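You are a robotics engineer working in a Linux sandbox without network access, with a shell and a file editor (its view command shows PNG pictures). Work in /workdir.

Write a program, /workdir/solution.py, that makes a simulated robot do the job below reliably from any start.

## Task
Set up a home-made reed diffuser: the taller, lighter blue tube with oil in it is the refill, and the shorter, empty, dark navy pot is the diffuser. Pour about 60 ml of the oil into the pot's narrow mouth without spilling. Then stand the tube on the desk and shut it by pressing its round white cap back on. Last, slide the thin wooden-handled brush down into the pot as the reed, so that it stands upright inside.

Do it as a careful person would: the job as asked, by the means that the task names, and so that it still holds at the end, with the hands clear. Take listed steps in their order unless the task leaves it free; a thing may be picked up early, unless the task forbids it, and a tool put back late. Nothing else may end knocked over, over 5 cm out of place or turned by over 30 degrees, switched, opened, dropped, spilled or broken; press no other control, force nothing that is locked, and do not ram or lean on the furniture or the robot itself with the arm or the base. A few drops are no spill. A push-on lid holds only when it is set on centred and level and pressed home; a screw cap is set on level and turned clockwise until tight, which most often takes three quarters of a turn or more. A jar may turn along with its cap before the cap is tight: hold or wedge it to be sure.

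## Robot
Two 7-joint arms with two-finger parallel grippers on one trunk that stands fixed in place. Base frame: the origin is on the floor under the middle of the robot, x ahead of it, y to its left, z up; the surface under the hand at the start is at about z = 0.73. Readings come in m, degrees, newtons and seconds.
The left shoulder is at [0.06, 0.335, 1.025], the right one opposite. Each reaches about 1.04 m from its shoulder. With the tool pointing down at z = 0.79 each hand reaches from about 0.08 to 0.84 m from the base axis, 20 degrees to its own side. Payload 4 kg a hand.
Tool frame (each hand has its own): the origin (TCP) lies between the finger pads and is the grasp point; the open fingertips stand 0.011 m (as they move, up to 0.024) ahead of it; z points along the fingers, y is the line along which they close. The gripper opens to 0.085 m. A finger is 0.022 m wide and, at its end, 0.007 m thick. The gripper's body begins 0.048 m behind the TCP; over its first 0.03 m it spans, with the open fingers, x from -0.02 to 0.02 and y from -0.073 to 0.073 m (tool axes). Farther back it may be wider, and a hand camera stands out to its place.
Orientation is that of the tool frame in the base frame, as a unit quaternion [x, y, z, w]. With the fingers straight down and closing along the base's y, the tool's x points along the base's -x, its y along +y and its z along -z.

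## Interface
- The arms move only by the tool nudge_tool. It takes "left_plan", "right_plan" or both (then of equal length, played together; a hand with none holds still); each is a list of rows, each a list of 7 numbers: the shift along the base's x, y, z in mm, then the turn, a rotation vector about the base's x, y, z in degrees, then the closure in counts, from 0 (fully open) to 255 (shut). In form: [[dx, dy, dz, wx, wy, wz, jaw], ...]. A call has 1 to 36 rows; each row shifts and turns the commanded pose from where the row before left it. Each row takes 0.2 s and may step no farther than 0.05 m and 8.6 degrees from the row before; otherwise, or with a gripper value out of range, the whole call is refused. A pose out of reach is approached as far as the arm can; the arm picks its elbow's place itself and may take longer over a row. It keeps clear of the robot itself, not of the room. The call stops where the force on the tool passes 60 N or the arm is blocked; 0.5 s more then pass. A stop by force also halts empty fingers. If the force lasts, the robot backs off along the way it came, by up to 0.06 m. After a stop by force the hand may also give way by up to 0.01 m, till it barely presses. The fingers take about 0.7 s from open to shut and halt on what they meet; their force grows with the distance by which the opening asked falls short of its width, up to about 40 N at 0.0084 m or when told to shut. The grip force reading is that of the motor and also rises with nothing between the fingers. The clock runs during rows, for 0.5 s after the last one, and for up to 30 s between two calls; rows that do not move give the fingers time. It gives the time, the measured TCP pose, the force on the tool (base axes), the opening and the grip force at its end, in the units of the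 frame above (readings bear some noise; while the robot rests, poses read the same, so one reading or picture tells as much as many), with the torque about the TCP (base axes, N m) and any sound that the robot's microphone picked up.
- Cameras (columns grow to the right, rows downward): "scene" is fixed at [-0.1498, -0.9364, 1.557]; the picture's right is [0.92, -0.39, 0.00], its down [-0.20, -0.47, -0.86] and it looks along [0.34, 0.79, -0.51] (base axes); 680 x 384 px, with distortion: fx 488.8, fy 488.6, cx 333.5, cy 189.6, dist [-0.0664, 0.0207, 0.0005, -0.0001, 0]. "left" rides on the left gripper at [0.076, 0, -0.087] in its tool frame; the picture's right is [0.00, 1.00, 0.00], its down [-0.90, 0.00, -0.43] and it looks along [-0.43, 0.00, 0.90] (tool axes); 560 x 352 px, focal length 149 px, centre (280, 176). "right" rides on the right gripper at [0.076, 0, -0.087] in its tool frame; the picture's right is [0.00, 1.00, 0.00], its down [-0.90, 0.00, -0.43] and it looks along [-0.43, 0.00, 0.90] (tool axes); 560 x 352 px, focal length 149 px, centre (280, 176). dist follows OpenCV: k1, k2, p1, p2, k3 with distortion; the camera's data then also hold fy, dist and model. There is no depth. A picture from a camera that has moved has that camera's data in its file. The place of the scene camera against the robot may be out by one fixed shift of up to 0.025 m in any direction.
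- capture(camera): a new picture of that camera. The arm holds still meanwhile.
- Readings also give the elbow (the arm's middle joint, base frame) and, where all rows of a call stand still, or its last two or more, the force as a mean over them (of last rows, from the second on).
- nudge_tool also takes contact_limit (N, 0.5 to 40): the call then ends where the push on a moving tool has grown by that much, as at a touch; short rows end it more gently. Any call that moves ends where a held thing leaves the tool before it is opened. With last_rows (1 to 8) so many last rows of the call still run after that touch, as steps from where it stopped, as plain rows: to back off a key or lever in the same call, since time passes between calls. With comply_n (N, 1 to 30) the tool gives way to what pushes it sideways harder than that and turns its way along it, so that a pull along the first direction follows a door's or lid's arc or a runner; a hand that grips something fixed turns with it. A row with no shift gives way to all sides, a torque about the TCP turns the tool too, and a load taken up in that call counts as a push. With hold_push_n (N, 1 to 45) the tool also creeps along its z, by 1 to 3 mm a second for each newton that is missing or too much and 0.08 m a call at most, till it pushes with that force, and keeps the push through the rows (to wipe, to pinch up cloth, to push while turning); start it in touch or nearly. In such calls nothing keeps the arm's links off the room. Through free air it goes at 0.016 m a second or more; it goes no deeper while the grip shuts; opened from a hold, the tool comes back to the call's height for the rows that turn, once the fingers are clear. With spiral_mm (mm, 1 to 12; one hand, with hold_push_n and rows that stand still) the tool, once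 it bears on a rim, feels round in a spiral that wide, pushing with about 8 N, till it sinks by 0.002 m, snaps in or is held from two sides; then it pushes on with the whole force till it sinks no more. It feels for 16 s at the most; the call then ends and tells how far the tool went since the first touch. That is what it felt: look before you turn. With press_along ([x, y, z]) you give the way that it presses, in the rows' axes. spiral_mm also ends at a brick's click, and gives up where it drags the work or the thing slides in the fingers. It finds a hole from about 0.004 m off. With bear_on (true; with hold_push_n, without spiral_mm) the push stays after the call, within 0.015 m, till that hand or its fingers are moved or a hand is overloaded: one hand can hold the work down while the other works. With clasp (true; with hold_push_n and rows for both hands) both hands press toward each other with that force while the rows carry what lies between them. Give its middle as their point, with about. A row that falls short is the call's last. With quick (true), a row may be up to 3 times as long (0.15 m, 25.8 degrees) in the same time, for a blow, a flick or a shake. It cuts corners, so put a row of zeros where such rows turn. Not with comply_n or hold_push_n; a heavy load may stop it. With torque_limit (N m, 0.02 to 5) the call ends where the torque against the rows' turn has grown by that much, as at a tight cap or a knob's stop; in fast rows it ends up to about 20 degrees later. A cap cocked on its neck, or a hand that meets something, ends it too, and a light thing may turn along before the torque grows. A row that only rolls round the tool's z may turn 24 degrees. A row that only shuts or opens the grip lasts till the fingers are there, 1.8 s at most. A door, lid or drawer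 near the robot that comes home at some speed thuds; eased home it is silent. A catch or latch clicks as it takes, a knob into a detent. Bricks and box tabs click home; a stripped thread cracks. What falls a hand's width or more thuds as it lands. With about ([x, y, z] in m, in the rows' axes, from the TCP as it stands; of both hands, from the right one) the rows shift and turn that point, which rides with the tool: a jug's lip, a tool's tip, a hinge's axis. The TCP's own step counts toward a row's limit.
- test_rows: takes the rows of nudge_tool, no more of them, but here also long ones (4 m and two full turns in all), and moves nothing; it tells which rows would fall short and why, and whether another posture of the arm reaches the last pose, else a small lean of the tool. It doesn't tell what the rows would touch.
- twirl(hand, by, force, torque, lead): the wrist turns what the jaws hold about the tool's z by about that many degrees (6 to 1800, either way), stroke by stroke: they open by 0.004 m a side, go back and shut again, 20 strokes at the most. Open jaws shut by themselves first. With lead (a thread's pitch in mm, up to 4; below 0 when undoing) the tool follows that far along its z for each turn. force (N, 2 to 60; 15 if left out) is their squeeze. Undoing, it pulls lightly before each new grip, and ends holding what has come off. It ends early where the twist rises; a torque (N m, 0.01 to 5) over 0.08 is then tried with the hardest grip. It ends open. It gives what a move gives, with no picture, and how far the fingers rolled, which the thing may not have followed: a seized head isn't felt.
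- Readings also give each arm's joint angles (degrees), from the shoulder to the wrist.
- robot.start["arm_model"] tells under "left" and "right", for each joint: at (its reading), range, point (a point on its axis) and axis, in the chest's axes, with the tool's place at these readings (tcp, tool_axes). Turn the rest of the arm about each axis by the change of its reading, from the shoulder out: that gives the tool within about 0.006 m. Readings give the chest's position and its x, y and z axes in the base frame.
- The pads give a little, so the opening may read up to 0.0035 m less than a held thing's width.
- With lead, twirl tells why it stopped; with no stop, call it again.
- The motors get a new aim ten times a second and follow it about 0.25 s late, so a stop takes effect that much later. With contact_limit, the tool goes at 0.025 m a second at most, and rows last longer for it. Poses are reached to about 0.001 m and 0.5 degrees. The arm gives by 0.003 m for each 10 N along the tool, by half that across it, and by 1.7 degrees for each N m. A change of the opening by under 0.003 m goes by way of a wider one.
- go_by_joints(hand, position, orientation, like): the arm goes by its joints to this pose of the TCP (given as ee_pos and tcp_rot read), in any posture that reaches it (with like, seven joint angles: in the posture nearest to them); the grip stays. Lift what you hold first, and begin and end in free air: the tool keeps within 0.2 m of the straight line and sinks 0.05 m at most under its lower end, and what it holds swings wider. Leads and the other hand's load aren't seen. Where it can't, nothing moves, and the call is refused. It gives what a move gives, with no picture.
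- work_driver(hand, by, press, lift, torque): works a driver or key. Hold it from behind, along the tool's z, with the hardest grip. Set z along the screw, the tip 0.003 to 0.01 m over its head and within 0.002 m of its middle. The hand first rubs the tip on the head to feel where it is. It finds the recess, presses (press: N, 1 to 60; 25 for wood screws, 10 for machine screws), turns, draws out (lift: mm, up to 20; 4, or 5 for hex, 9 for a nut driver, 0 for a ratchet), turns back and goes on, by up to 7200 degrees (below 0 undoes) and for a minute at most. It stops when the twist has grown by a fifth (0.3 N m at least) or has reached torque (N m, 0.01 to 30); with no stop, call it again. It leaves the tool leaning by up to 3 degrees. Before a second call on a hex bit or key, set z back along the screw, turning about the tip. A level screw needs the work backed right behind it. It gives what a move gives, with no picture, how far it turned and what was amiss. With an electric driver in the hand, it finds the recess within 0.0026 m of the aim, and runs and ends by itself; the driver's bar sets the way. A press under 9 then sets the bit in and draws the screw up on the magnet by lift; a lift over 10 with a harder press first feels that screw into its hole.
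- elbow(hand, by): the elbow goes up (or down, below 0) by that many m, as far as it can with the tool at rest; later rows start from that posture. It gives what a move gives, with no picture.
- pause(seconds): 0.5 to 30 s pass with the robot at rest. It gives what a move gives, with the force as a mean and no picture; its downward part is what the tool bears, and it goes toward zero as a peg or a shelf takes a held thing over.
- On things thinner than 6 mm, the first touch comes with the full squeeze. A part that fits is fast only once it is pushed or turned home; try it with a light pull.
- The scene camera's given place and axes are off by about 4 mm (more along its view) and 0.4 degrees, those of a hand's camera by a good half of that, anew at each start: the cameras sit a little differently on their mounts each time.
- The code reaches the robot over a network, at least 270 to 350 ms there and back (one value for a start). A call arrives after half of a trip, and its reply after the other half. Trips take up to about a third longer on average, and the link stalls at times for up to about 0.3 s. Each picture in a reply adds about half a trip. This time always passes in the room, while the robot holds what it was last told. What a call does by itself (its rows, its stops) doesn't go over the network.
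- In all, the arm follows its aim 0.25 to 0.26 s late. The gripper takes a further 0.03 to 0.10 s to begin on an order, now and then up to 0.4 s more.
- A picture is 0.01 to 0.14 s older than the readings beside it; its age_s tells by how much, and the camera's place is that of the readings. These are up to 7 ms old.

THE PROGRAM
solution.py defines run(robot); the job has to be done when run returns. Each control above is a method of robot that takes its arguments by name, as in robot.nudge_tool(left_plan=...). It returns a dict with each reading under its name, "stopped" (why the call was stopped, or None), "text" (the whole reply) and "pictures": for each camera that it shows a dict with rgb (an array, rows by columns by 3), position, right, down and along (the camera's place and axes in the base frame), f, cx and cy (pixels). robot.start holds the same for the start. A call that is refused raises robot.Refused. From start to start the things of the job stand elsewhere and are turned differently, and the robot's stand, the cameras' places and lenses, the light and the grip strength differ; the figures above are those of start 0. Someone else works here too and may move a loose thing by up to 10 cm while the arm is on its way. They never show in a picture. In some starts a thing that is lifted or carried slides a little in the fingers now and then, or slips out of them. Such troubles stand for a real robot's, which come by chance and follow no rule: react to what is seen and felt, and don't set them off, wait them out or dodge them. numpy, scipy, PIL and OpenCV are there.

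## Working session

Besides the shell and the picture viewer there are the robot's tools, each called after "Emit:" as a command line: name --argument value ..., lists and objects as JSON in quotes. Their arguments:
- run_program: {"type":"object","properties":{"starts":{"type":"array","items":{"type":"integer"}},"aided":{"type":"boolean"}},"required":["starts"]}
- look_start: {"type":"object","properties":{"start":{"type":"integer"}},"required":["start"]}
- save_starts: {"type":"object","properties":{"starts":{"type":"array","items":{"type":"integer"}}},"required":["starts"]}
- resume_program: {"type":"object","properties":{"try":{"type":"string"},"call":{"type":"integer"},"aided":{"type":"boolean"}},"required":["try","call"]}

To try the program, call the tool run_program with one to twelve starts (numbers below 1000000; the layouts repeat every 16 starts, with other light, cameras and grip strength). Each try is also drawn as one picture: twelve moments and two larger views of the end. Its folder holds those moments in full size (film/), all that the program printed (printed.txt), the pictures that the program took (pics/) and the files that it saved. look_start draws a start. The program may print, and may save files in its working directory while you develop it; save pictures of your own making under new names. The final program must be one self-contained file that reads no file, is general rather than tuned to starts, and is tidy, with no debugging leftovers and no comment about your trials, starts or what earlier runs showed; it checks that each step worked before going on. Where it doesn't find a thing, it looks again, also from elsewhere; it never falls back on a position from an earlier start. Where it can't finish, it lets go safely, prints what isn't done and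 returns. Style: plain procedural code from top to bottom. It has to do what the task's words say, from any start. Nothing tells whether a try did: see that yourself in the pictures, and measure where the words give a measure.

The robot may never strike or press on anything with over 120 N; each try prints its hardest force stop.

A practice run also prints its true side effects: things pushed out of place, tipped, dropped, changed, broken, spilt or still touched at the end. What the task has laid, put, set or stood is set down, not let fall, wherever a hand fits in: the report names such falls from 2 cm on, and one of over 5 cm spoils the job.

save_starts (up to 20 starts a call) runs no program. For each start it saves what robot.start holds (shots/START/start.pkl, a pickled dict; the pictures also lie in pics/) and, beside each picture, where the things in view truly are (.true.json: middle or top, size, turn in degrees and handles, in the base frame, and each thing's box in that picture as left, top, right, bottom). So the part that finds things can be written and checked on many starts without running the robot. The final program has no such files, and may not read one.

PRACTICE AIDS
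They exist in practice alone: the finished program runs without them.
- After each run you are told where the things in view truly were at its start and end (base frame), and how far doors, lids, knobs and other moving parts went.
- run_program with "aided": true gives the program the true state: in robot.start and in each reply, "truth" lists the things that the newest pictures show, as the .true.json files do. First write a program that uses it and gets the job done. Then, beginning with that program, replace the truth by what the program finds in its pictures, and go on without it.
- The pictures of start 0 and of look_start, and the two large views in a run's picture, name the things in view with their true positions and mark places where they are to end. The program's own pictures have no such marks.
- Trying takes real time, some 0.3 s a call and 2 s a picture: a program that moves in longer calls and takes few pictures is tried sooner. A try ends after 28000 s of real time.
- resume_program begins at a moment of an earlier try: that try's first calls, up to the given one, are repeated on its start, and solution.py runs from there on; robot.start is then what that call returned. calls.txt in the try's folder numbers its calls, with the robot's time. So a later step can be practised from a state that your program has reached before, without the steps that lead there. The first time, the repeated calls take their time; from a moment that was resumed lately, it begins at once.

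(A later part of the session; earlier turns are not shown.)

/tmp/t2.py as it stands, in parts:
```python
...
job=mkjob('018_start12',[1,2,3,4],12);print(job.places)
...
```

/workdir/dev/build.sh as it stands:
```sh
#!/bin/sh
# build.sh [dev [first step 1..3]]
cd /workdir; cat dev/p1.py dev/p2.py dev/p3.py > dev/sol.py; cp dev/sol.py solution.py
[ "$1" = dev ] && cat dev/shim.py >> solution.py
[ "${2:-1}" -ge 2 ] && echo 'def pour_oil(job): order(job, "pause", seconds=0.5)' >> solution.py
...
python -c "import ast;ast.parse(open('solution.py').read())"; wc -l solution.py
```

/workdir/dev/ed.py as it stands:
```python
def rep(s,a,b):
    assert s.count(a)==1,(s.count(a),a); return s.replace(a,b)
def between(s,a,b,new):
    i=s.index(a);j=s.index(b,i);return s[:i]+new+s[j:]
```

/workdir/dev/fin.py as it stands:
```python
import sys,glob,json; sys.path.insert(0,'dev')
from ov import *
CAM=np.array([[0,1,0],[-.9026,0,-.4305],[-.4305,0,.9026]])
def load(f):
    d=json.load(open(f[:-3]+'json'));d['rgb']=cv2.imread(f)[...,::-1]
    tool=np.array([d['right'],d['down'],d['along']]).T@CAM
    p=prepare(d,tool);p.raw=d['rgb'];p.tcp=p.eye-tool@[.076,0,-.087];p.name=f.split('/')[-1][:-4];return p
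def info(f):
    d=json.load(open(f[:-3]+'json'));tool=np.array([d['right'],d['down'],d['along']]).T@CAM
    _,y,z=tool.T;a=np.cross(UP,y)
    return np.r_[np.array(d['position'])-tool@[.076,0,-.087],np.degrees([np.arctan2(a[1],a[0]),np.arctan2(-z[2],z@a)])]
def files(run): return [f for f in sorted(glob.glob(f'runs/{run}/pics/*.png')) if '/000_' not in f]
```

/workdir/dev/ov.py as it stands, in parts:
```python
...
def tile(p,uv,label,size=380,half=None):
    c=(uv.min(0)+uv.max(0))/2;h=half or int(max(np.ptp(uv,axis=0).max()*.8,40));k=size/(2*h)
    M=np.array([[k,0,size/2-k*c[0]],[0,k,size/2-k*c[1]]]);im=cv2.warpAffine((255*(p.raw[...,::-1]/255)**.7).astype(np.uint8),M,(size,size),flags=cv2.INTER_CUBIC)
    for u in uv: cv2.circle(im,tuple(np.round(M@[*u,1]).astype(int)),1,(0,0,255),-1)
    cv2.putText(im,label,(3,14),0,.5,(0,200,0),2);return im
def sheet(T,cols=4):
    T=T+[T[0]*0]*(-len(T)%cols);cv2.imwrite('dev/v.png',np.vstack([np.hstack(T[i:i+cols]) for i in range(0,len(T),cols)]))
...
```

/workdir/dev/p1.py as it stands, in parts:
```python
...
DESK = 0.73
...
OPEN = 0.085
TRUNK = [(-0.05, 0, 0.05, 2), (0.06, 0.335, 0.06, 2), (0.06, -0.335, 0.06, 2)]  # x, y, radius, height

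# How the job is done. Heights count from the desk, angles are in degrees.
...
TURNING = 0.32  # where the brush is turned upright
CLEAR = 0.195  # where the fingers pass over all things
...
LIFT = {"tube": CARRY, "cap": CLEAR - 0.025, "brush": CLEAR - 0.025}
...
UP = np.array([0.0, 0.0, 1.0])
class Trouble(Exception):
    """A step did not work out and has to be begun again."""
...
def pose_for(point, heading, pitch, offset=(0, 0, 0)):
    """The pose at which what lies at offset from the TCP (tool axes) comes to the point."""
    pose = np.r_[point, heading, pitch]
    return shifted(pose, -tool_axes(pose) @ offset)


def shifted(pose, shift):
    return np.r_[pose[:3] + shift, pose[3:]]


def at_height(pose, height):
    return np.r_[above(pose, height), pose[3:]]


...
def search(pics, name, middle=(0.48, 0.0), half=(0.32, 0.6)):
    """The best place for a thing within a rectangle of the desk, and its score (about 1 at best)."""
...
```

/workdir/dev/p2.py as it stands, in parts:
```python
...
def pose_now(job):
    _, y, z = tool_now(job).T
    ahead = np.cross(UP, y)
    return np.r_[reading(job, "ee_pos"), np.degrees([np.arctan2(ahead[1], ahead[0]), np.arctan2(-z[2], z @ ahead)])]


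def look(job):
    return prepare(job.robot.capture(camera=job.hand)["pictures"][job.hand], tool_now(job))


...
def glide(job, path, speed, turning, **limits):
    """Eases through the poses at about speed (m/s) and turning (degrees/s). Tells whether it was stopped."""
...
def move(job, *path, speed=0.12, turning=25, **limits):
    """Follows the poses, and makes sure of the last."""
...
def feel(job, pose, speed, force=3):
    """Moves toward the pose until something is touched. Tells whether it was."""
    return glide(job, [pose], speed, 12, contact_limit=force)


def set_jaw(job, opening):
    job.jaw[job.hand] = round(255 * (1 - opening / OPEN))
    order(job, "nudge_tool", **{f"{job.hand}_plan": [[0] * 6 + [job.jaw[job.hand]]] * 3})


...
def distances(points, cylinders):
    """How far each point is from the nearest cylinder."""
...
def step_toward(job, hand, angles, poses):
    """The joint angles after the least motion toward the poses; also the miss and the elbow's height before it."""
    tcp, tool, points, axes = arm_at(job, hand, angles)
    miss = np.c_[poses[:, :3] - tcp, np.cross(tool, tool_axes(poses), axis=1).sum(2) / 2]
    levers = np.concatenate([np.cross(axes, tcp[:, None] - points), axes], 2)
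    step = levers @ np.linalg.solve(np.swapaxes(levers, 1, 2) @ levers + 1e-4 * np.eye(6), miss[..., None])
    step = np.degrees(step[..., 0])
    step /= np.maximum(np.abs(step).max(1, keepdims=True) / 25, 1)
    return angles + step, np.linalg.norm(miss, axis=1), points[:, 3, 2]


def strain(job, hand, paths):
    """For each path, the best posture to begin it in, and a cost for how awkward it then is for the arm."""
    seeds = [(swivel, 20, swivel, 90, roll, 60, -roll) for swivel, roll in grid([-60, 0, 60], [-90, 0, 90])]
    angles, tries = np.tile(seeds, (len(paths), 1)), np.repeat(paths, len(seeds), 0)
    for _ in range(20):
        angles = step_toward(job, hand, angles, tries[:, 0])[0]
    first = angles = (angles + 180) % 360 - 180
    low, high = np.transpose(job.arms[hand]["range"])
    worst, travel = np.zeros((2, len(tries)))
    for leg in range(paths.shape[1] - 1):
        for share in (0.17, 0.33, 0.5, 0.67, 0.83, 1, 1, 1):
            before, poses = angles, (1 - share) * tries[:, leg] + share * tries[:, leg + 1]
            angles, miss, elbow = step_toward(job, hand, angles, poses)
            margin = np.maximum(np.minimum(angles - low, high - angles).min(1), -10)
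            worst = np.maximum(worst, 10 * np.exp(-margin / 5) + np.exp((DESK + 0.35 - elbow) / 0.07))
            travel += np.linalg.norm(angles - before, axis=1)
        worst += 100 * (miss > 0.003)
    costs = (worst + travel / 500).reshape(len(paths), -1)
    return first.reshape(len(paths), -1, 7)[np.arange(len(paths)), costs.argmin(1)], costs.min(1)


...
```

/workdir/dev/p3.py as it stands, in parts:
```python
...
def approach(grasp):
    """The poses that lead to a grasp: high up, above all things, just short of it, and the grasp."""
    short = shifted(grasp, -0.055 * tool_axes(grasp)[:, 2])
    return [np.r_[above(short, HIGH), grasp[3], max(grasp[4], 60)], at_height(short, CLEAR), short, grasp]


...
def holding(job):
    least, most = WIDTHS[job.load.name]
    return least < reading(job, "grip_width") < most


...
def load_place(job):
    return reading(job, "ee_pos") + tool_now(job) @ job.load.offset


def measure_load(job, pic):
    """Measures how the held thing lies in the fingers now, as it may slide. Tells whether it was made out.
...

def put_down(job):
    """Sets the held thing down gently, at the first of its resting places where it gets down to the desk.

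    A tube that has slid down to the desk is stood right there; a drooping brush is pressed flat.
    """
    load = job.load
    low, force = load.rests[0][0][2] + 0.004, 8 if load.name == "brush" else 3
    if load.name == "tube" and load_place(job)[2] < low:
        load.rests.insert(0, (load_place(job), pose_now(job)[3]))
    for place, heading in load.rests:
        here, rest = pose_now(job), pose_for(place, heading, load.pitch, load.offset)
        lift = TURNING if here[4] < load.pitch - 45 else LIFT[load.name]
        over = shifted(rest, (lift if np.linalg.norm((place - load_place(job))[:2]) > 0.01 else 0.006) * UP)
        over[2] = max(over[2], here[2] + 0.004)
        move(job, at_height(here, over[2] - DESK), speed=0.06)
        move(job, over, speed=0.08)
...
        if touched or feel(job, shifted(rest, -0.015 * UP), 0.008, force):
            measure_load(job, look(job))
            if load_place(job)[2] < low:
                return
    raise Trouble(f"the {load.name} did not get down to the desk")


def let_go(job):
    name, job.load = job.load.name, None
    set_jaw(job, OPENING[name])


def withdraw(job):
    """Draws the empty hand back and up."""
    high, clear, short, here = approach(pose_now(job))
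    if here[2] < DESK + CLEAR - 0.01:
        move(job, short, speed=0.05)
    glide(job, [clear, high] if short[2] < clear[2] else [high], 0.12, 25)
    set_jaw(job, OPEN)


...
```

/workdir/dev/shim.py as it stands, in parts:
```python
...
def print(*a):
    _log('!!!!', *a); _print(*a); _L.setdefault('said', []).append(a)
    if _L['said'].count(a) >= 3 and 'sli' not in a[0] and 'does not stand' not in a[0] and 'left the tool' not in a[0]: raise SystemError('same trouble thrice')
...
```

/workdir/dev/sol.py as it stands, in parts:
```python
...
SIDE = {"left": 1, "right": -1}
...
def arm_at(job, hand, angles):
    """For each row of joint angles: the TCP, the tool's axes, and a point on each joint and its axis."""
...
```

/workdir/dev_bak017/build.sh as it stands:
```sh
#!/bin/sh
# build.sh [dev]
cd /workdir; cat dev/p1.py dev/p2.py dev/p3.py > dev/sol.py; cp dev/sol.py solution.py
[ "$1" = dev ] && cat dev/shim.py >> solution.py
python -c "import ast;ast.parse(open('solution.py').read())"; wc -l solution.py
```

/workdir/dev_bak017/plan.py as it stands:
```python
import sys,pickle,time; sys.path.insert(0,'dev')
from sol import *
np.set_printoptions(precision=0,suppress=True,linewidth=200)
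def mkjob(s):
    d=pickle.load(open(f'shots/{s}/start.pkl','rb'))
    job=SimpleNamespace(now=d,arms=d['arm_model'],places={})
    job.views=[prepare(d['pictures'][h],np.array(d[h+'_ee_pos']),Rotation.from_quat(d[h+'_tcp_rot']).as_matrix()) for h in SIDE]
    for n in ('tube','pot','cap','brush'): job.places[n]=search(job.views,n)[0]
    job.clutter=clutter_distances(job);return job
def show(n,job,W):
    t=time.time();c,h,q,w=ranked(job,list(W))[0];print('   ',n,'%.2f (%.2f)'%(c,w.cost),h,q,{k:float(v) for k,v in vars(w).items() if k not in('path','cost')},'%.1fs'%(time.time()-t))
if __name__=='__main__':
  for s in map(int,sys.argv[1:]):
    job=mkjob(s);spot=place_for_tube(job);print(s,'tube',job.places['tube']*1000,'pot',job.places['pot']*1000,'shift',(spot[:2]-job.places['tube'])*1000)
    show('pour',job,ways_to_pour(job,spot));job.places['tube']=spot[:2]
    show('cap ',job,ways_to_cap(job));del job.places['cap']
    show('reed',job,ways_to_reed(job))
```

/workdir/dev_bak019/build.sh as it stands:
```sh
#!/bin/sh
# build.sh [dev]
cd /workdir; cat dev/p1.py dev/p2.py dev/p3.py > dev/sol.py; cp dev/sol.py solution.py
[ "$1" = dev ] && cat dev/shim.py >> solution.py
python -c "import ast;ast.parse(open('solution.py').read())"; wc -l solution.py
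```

```bash
cd /workdir && cp dev/final_v1.py solution.py && python - <<'EOF'
import json,numpy as np,cv2
d=json.load(open('runs/028_start64/pics/000_scene.json'));print(d)
K=np.array([[d['f'],0,d['cx']],[0,d['fy'],d['cy']],[0,0,1]])
def hit(u,v,z):
    x,y=cv2.undistortPoints(np.array([[[u,v]]],float),K,np.array(d['dist']))[0,0];r=x*np.array(d['right'])+y*np.array(d['down'])+d['along'];return d['position']+r*(z-d['position'][2])/r[2]
k=680/640
for n,(u,v) in dict(mast=(431,905),left=(290,952),right=(513,842)).items(): print(n,hit(u*k,(v-619)*k,.745).round(3))
EOF
cat dev/plan.py | head -30
```

```text
{'position': [-0.5447, 0.6655, 1.6004], 'right': [-0.543, -0.8398, 0.0], 'down': [-0.4671, 0.302, -0.831], 'along': [0.6978, -0.4512, -0.5563], 'f': 488.8, 'cx': 333.5, 'cy': 189.6, 'fy': 488.6, 'dist': [-0.0664, 0.0207, 0.0005, -0.0001, 0], 'model': 'radial', 'age_s': 0.124}
mast [-0.035 -0.012  0.745]
left [0.036 0.354 0.745]
right [ 0.011 -0.394  0.745]
import os,sys,pickle,time; sys.path.insert(0,'dev')
from sol import *
np.set_printoptions(precision=0,suppress=True,linewidth=200)
def mkjob(s):
    d=pickle.load(open(f'shots/{s}/start.pkl','rb'))
    job=SimpleNamespace(now=d,arms=d['arm_model'],places={})
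    job.views=[prepare(d['pictures'][h],np.array(d[h+'_ee_pos']),Rotation.from_quat(d[h+'_tcp_rot']).as_matrix()) for h in SIDE]
    for n in ('tube','pot','cap','brush'): job.places[n]=search(job.views,n)[0]
    job.clutter=clutter_distances(job);return job
def show(n,job,W):
    t=time.time();c,h,q,w=ranked(job,list(W))[0];print('   ',n,'%.2f (%.2f)'%(c,w.cost),h,q,{k:float(v) for k,v in vars(w).items() if k not in('path','cost')},'%.1fs'%(time.time()-t))
if __name__=='__main__':
  for s in map(int,sys.argv[1:]):
    job=mkjob(s);spot=place_for_tube(job);print(s,'tube',job.places['tube']*1000,'pot',job.places['pot']*1000,'shift',(spot[:2]-job.places['tube'])*1000)
    ("R" in os.environ or show("pour",job,ways_to_pour(job,spot)));job.places['tube']=spot[:2]
    ("R" in os.environ or show("cap",job,ways_to_cap(job)));del job.places['cap']
    show('reed',job,ways_to_reed(job))
```

```bash
cd /workdir && python - <<'EOF'
import cv2,glob
F=sorted(glob.glob('runs/029_start64/film/*.png'));print(F[:2],len(F))
cv2.imwrite('dev/v.png',cv2.imread(F[0]))
EOF
grep -h "nudge l" runs/025_start32/log.txt | sed -n '5,24p' | sed 's/F \[[^]]*\]//; s/  */ /g' | cut -c1-120; grep WAY runs/025_start32/log.txt | head -2
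```

```text
['runs/029_start64/film/00_0s.png', 'runs/029_start64/film/01_21s.png'] 12
 c27 t75 nudge l [441.3 -67.3 850.6 44.6 30. ] w47.9 q [76, 64, 9, 67, 44, 84, -134] 
 c29 t80 nudge l [420.2 0.2 848.3 58.4 30.1] w47.9 q [73, 62, 9, 72, 38, 88, -140] 
 c31 t85 nudge l [400.4 69. 847.9 72. 30.2] w47.9 q [68, 60, 10, 78, 32, 89, -147] 
 c33 t90 nudge l [380.2 136. 850.1 85.1 30.1] w47.9 q [64, 58, 12, 85, 26, 88, -151] 
 c35 t96 nudge l [359.2 203.4 848.8 99.1 30.1] w47.9 q [57, 56, 14, 92, 21, 86, -155] 
 c37 t101 nudge l [339. 272.5 848.6 112.5 30.6] w47.9 q [49, 53, 17, 99, 16, 81, -155] 
 c39 t106 nudge l [339.1 269.8 850.8 112.3 57.1] w47.9 q [42, 34, 14, 114, 14, 60, -151] 
 c41 t109 nudge l [325.7 299.8 852.9 112.6 65.2] w47.9 q [36, 26, 15, 123, 14, 50, -145] 
 c43 t116 nudge l [330.5 290. 852.7 112.4 89.5] w47.9 q [15, 15, 7, 133, -3, 32, -118] 
 c45 t124 nudge l [330.5 290.4 857.9 112.6 97.4] w47.9 q [2, 13, 2, 136, -15, 28, -100] 
 c47 t132 nudge l [331. 290.1 859.8 112.7 101.7] w47.9 q [-5, 13, -1, 138, -24, 28, -88] 
 c49 t135 nudge l [329.8 289.3 859.6 112.2 102.7] w47.9 q [-7, 12, -2, 138, -26, 28, -84] 
 c52 t144 nudge l [333.5 283.5 846.1 112.6 77.7] w47.9 q [30, 21, 13, 128, 8, 39, -136] 
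 c55 t151 nudge l [327.5 291.8 848.6 112.7 65.7] w47.9 q [36, 27, 14, 122, 14, 50, -146] 
 c56 t155 nudge l [343.1 263.9 847.4 112.3 30.4] w47.9 q [50, 54, 17, 97, 16, 83, -155] 
 c58 t160 nudge l [368.9 201.5 849.3 98.9 30.1] w47.9 q [56, 56, 14, 90, 21, 86, -153] 
 c60 t166 nudge l [396.8 137.4 848.5 85.6 30.4] w47.9 q [62, 58, 12, 83, 26, 88, -149] 
 c62 t171 nudge l [423.3 75.1 848.4 72. 30.3] w47.9 q [66, 60, 10, 77, 33, 88, -145] 
 c64 t176 nudge l [451.5 10. 849.4 58.6 30.1] w47.9 q [70, 63, 10, 71, 39, 87, -138] 
 c66 t181 nudge l [475.5 -52.7 848.5 44.8 30.4] w47.9 q [73, 64, 10, 68, 46, 81, -132] 
  WAY 3.64 (room 0.44) left [ -87.7  -43.2 -113.8   58.8  -11.1   87.3  -68.7] {'heading': 30.0, 'toward': 97.5} cpu 1.3
  WAY 3.70 (room 0.28) left [-77.3 -43.7 -96.7  71.5 -22.7  77.6 -46. ] {'heading': 15.0, 'toward': 105.0} cpu 1.3
```

View /workdir/dev/v.png

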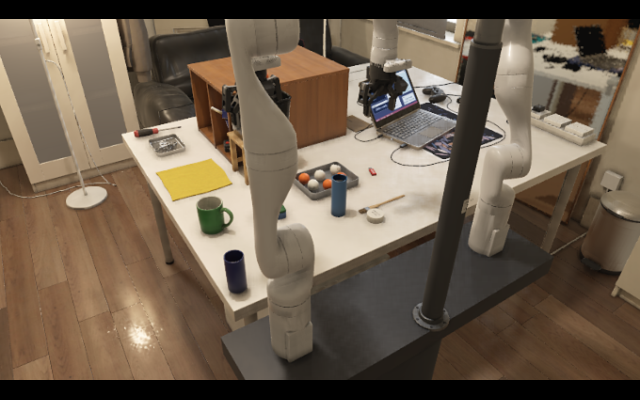

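```bash
cd /workdir && cat > dev/t32.py <<'EOF'
import sys,glob,re,json; sys.path.insert(0,'dev')
from ov import *
np.set_printoptions(precision=3)
d=pickle.load(open('shots/0/start.pkl','rb'));job=SimpleNamespace(now=d,arms=d['arm_model'])
print(arm_at(job,'left',np.array([[-75.7,-83.9,-97.3,107.6,-26.9,68.1,-86.3]]))[2][0])
def dist(P,x0):
    S=np.concatenate([np.linspace(P[:,a],P[:,b],12) for a,b in ((1,3),(3,5),(5,6))]);return np.hypot(S[...,0]-x0,S[...,1]).min(0)
X=(-.05,-.1,-.15)
print('blocked',[dist(arm_at(job,'left',np.array([[-75.7,-83.9,-97.3,107.6,-26.9,68.1,-86.3]]))[2],x) for x in X])
O=[]
for f in sorted(glob.glob('runs/0[12]*_start*/log.txt')):
    for h in SIDE:
        Q=np.array([eval(m) for m in re.findall(r'(?:nudge|go_by) %s .* q (\[[^]]*\])'%h[0],open(f).read())],float)
        if len(Q): P=arm_at(job,h,Q)[2];O.append(([round(float(dist(P,x).min()),3) for x in X],f[5:-8],h))
print(*sorted(O)[:8],sep='\n')
print(set(re.sub(r'row \d+|[\d.]+','',m) for f in glob.glob('runs/0[12]*_start*/log.txt') for m in re.findall(r'\(row \d+: ([^;]*);',open(f).read())))
import cv2
cv2.imwrite('dev/v.png',cv2.imread(sorted(glob.glob('runs/029_start64/film/*.png'))[-1]))
EOF
python dev/t32.py; cat runs/0[12]*_start*/log.txt | grep test_rows | sed 's/.*(row [0-9]*: \([^;]*\);.*/\1/' | sort | uniq -c
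```

```text
[[ 0.06   0.33   0.896]
 [ 0.055  0.331  1.025]
 [-0.003  0.13   1.047]
 [-0.055 -0.073  1.063]
 [ 0.149 -0.064  1.025]
 [ 0.254 -0.06   1.009]
 [ 0.297  0.076  0.921]]
blocked [array([0.015]), array([0.065]), array([0.111])]
([0.034, 0.084, 0.132], '021_start16', 'left')
([0.039, 0.089, 0.138], '017_start0', 'left')
([0.04, 0.09, 0.138], '013_start0', 'left')
([0.051, 0.101, 0.151], '014_start0', 'left')
([0.051, 0.101, 0.151], '016_start0', 'left')
([0.057, 0.106, 0.156], '019_start1', 'left')
([0.069, 0.119, 0.169], '019_start7', 'right')
([0.07, 0.119, 0.168], '024_start30', 'right')
{"the arm would meet the robot's body"}
    247    test_rows every row is in reach
     37 the arm would meet the robot's body
```

```bash
cd /workdir && cat > dev/e28.py <<'EOF'
import sys; sys.path.insert(0,'dev')
from ed import *
s=open('dev/p1.py').read()
s=rep(s,'''TRUNK = [(-0.05, 0, 0.05, 2), (0.06, 0.335, 0.06, 2), (0.06, -0.335, 0.06, 2)]  # x, y, radius, height
''','''MAST = (-0.05, 0, 0.05, 2)  # x, y, radius, height
TRUNK = [MAST, (0.06, 0.335, 0.06, 2), (0.06, -0.335, 0.06, 2)]
''')
open('dev/p1.py','w').write(s)
s=open('dev/p2.py').read()
s=rep(s,"also the miss and the elbow's height before it.","also the miss and the joints' places before it.")
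s=rep(s,'np.linalg.norm(miss, axis=1), points[:, 3, 2]','np.linalg.norm(miss, axis=1), points')
s=between(s,'            angles, miss, elbow =','            travel +=','''            angles, miss, joints = step_toward(job, hand, angles, poses)
            margin = np.maximum(np.minimum(angles - low, high - angles).min(1), -10)
            room = distances(np.linspace(joints[:, 2:5], joints[:, 3:6], 4), [MAST]).min((0, 2))
            worst = np.maximum(worst, 10 * np.exp(-margin / 5) + 4 * np.exp(-room / 0.025)
                               + np.exp((DESK + 0.35 - joints[:, 3, 2]) / 0.07))
''')
s=rep(s,'''    """For each path, the best posture to begin it in, and a cost for how awkward it then is for the arm."""''','''    """For each path, the best posture to begin it in, and a cost for nearing joint limits, the mast and the desk."""''')
open('dev/p2.py','w').write(s)
s=open('dev/p3.py').read()
s=between(s,'def put_down(job):','def let_go','''def lower_load(job, place, heading):
    """Brings the held thing over a place and lowers it gently onto the desk; a drooping brush is pressed flat."""
    load, here = job.load, pose_now(job)
    rest, force = pose_for(place, heading, load.pitch, load.offset), 8 if load.name == "brush" else 3
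    lift = TURNING if here[4] < load.pitch - 45 else LIFT[load.name]
    over = shifted(rest, (lift if np.linalg.norm((place - load_place(job))[:2]) > 0.01 else 0.006) * UP)
    over[2] = max(over[2], here[2] + 0.004)
    move(job, at_height(here, over[2] - DESK), speed=0.06)
    move(job, over, speed=0.08)
    touched = over[2] > rest[2] + 0.015 and feel(job, shifted(rest, 0.012 * UP), 0.025, force)
    touched = touched or feel(job, shifted(rest, -0.015 * UP), 0.008, force)
    measure_load(job, look(job))
    if not touched or load_place(job)[2] > place[2] + 0.004:
        raise Trouble(f"the {load.name} did not get down to the desk")


def rest_below(job):
    """The resting place straight below the held thing, and the hand's heading."""
    return np.r_[load_place(job)[:2], job.load.rests[0][0][2]], pose_now(job)[3]


def put_down(job):
    """Sets the held thing down at the first of its resting places that it gets to, or else straight below.

    A tube that has slid down to the desk is stood right there.
    """
    load = job.load
    if load.name == "tube" and load_place(job)[2] < rest_below(job)[0][2] + 0.004:
        load.rests.insert(0, rest_below(job))
    for rest in load.rests:
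        try:
            lower_load(job, *rest)
            return
        except Trouble:
            if not holding(job):
                raise
    lower_load(job, *rest_below(job))


''')
s=between(s,'def withdraw(job):','    set_jaw(job, OPEN)\n','''def withdraw(job):
    """Draws the empty hand back, as far as the arm can, and up."""
    high, _, short, here = approach(pose_now(job))
    if here[2] < DESK + CLEAR - 0.01:
        glide(job, [short], 0.05, 25)
    here = pose_now(job)
    glide(job, [at_height(here, max(here[2] - DESK, CLEAR)), np.r_[here[:2], high[2:]]], 0.12, 25)
''')
open('dev/p3.py','w').write(s)
EOF
python dev/e28.py && dev/build.sh dev && cat > dev/t33.py <<'EOF'
import sys; sys.path.insert(0,'dev')
from fin import *
T=[]
for run in ('028_start55','028_start63'):
    F=files(run);I=np.array([info(f) for f in F])
    k=[i for i in range(len(F)) if abs(I[i,2]-.81)<.005 and I[i,4]>80][0]
    for i in range(k,len(F)):
        if I[i,2]>1.09: continue
        p=load(F[i]);o=''
        if abs(I[i,2]-.81)<.005: o=search([p],'brush',p.tcp,(.08,.08))[0]*[1000,1000,1]
        print(run[-2:],p.name,I[i]*[1000,1000,1000,1,1],o)
        if run[-2:]=='63' and len(T)<8: T.append(tile(p,np.array([[280.,205]]),p.name,size=300,half=95))
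sheet(T)
EOF
python dev/t33.py
```

```text
1284 solution.py
55 134_right [ 451.6 -180.3  810.7   90.    89.9] [ 451.6 -219.3   89.6]
55 170_right [ 409.6 -152.6  923.1  -89.5   89.8] 
55 172_right [ 407.5 -154.2  812.4  -89.5   89.8] [ 407.5 -154.2   91.5]
55 178_right [ 408.2 -153.6  753.9  -89.    90.1] 
55 184_right [ 452.4 -220.6  754.1  -89.9   90.2] 
55 204_right [ 453.6 -180.   924.3   90.3   89.9] 
55 206_right [ 453.8 -181.4  811.8   89.9   90.1] [ 453.3 -220.9   90. ]
55 212_right [ 455.3 -182.3  784.5   89.9   90.1] 
55 216_right [408.5 116.7 924.2 -14.6  89.9] 
55 218_right [ 457.2   99.3 1050.2  -14.7    0.5] 
55 220_right [457.2 101.4 999.8 -14.7   0.1] 
55 225_right [445.7 104.7 872.7 -14.7  -4.3] 
63 150_left [ 400.7 -167.4  811.4   89.4  100. ] [ 399.2 -222.9   90. ]
63 157_left [ 400.1 -178.8  787.1   89.9   99.9] 
63 158_left [ 400.1 -178.8  786.9   89.9   99.9] 
63 162_left [ 400.6 -179.5  772.1   89.9   99.8] 
63 194_left [ 389.5 -166.8  924.2   95.8   99.9] 
63 196_left [ 380.8 -169.8  811.3   95.8   99.9] [ 389.8 -223.8   96.4]
63 231_left [ 293.4 -187.6  924.8   98.8   99.9] 
63 233_left [ 292.  -192.6  809.7   98.8   99.9] [ 301.  -244.1   99.8]
63 240_left [ 294.  -200.3  785.2   99.7   99.8] 
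63 243_left [432.8 258.8 923.7  75.4  90.2] 
63 245_left [ 444.2  303.8 1048.9   75.2   10. ] 
63 247_left [ 444.4  303.3 1004.7   74.8    9.8] 
63 252_left [439.8 293.1 874.9  74.8   5.3] 
```

```bash
cd /workdir && cat dev/build.sh && wc -l dev/p?.py solution.py
```

```text
#!/bin/sh
# build.sh [dev [first step 1..3]]
cd /workdir; cat dev/p1.py dev/p2.py dev/p3.py > dev/sol.py; cp dev/sol.py solution.py
[ "$1" = dev ] && cat dev/shim.py >> solution.py
[ "${2:-1}" -ge 2 ] && echo 'def pour_oil(job): order(job, "pause", seconds=0.5)' >> solution.py
[ "${2:-1}" -ge 3 ] && echo 'def cap_tube(job): survey(job, "pot"); job.loose = ["pot", "brush"]; job.places.pop("cap", 0); job.places["tube"] = np.array(_L["T"]["ball tube"]["centre"][:2])' >> solution.py
python -c "import ast;ast.parse(open('solution.py').read())"; wc -l solution.py
   400 dev/p1.py
   267 dev/p2.py
   563 dev/p3.py
  1284 solution.py
  2514 total
```

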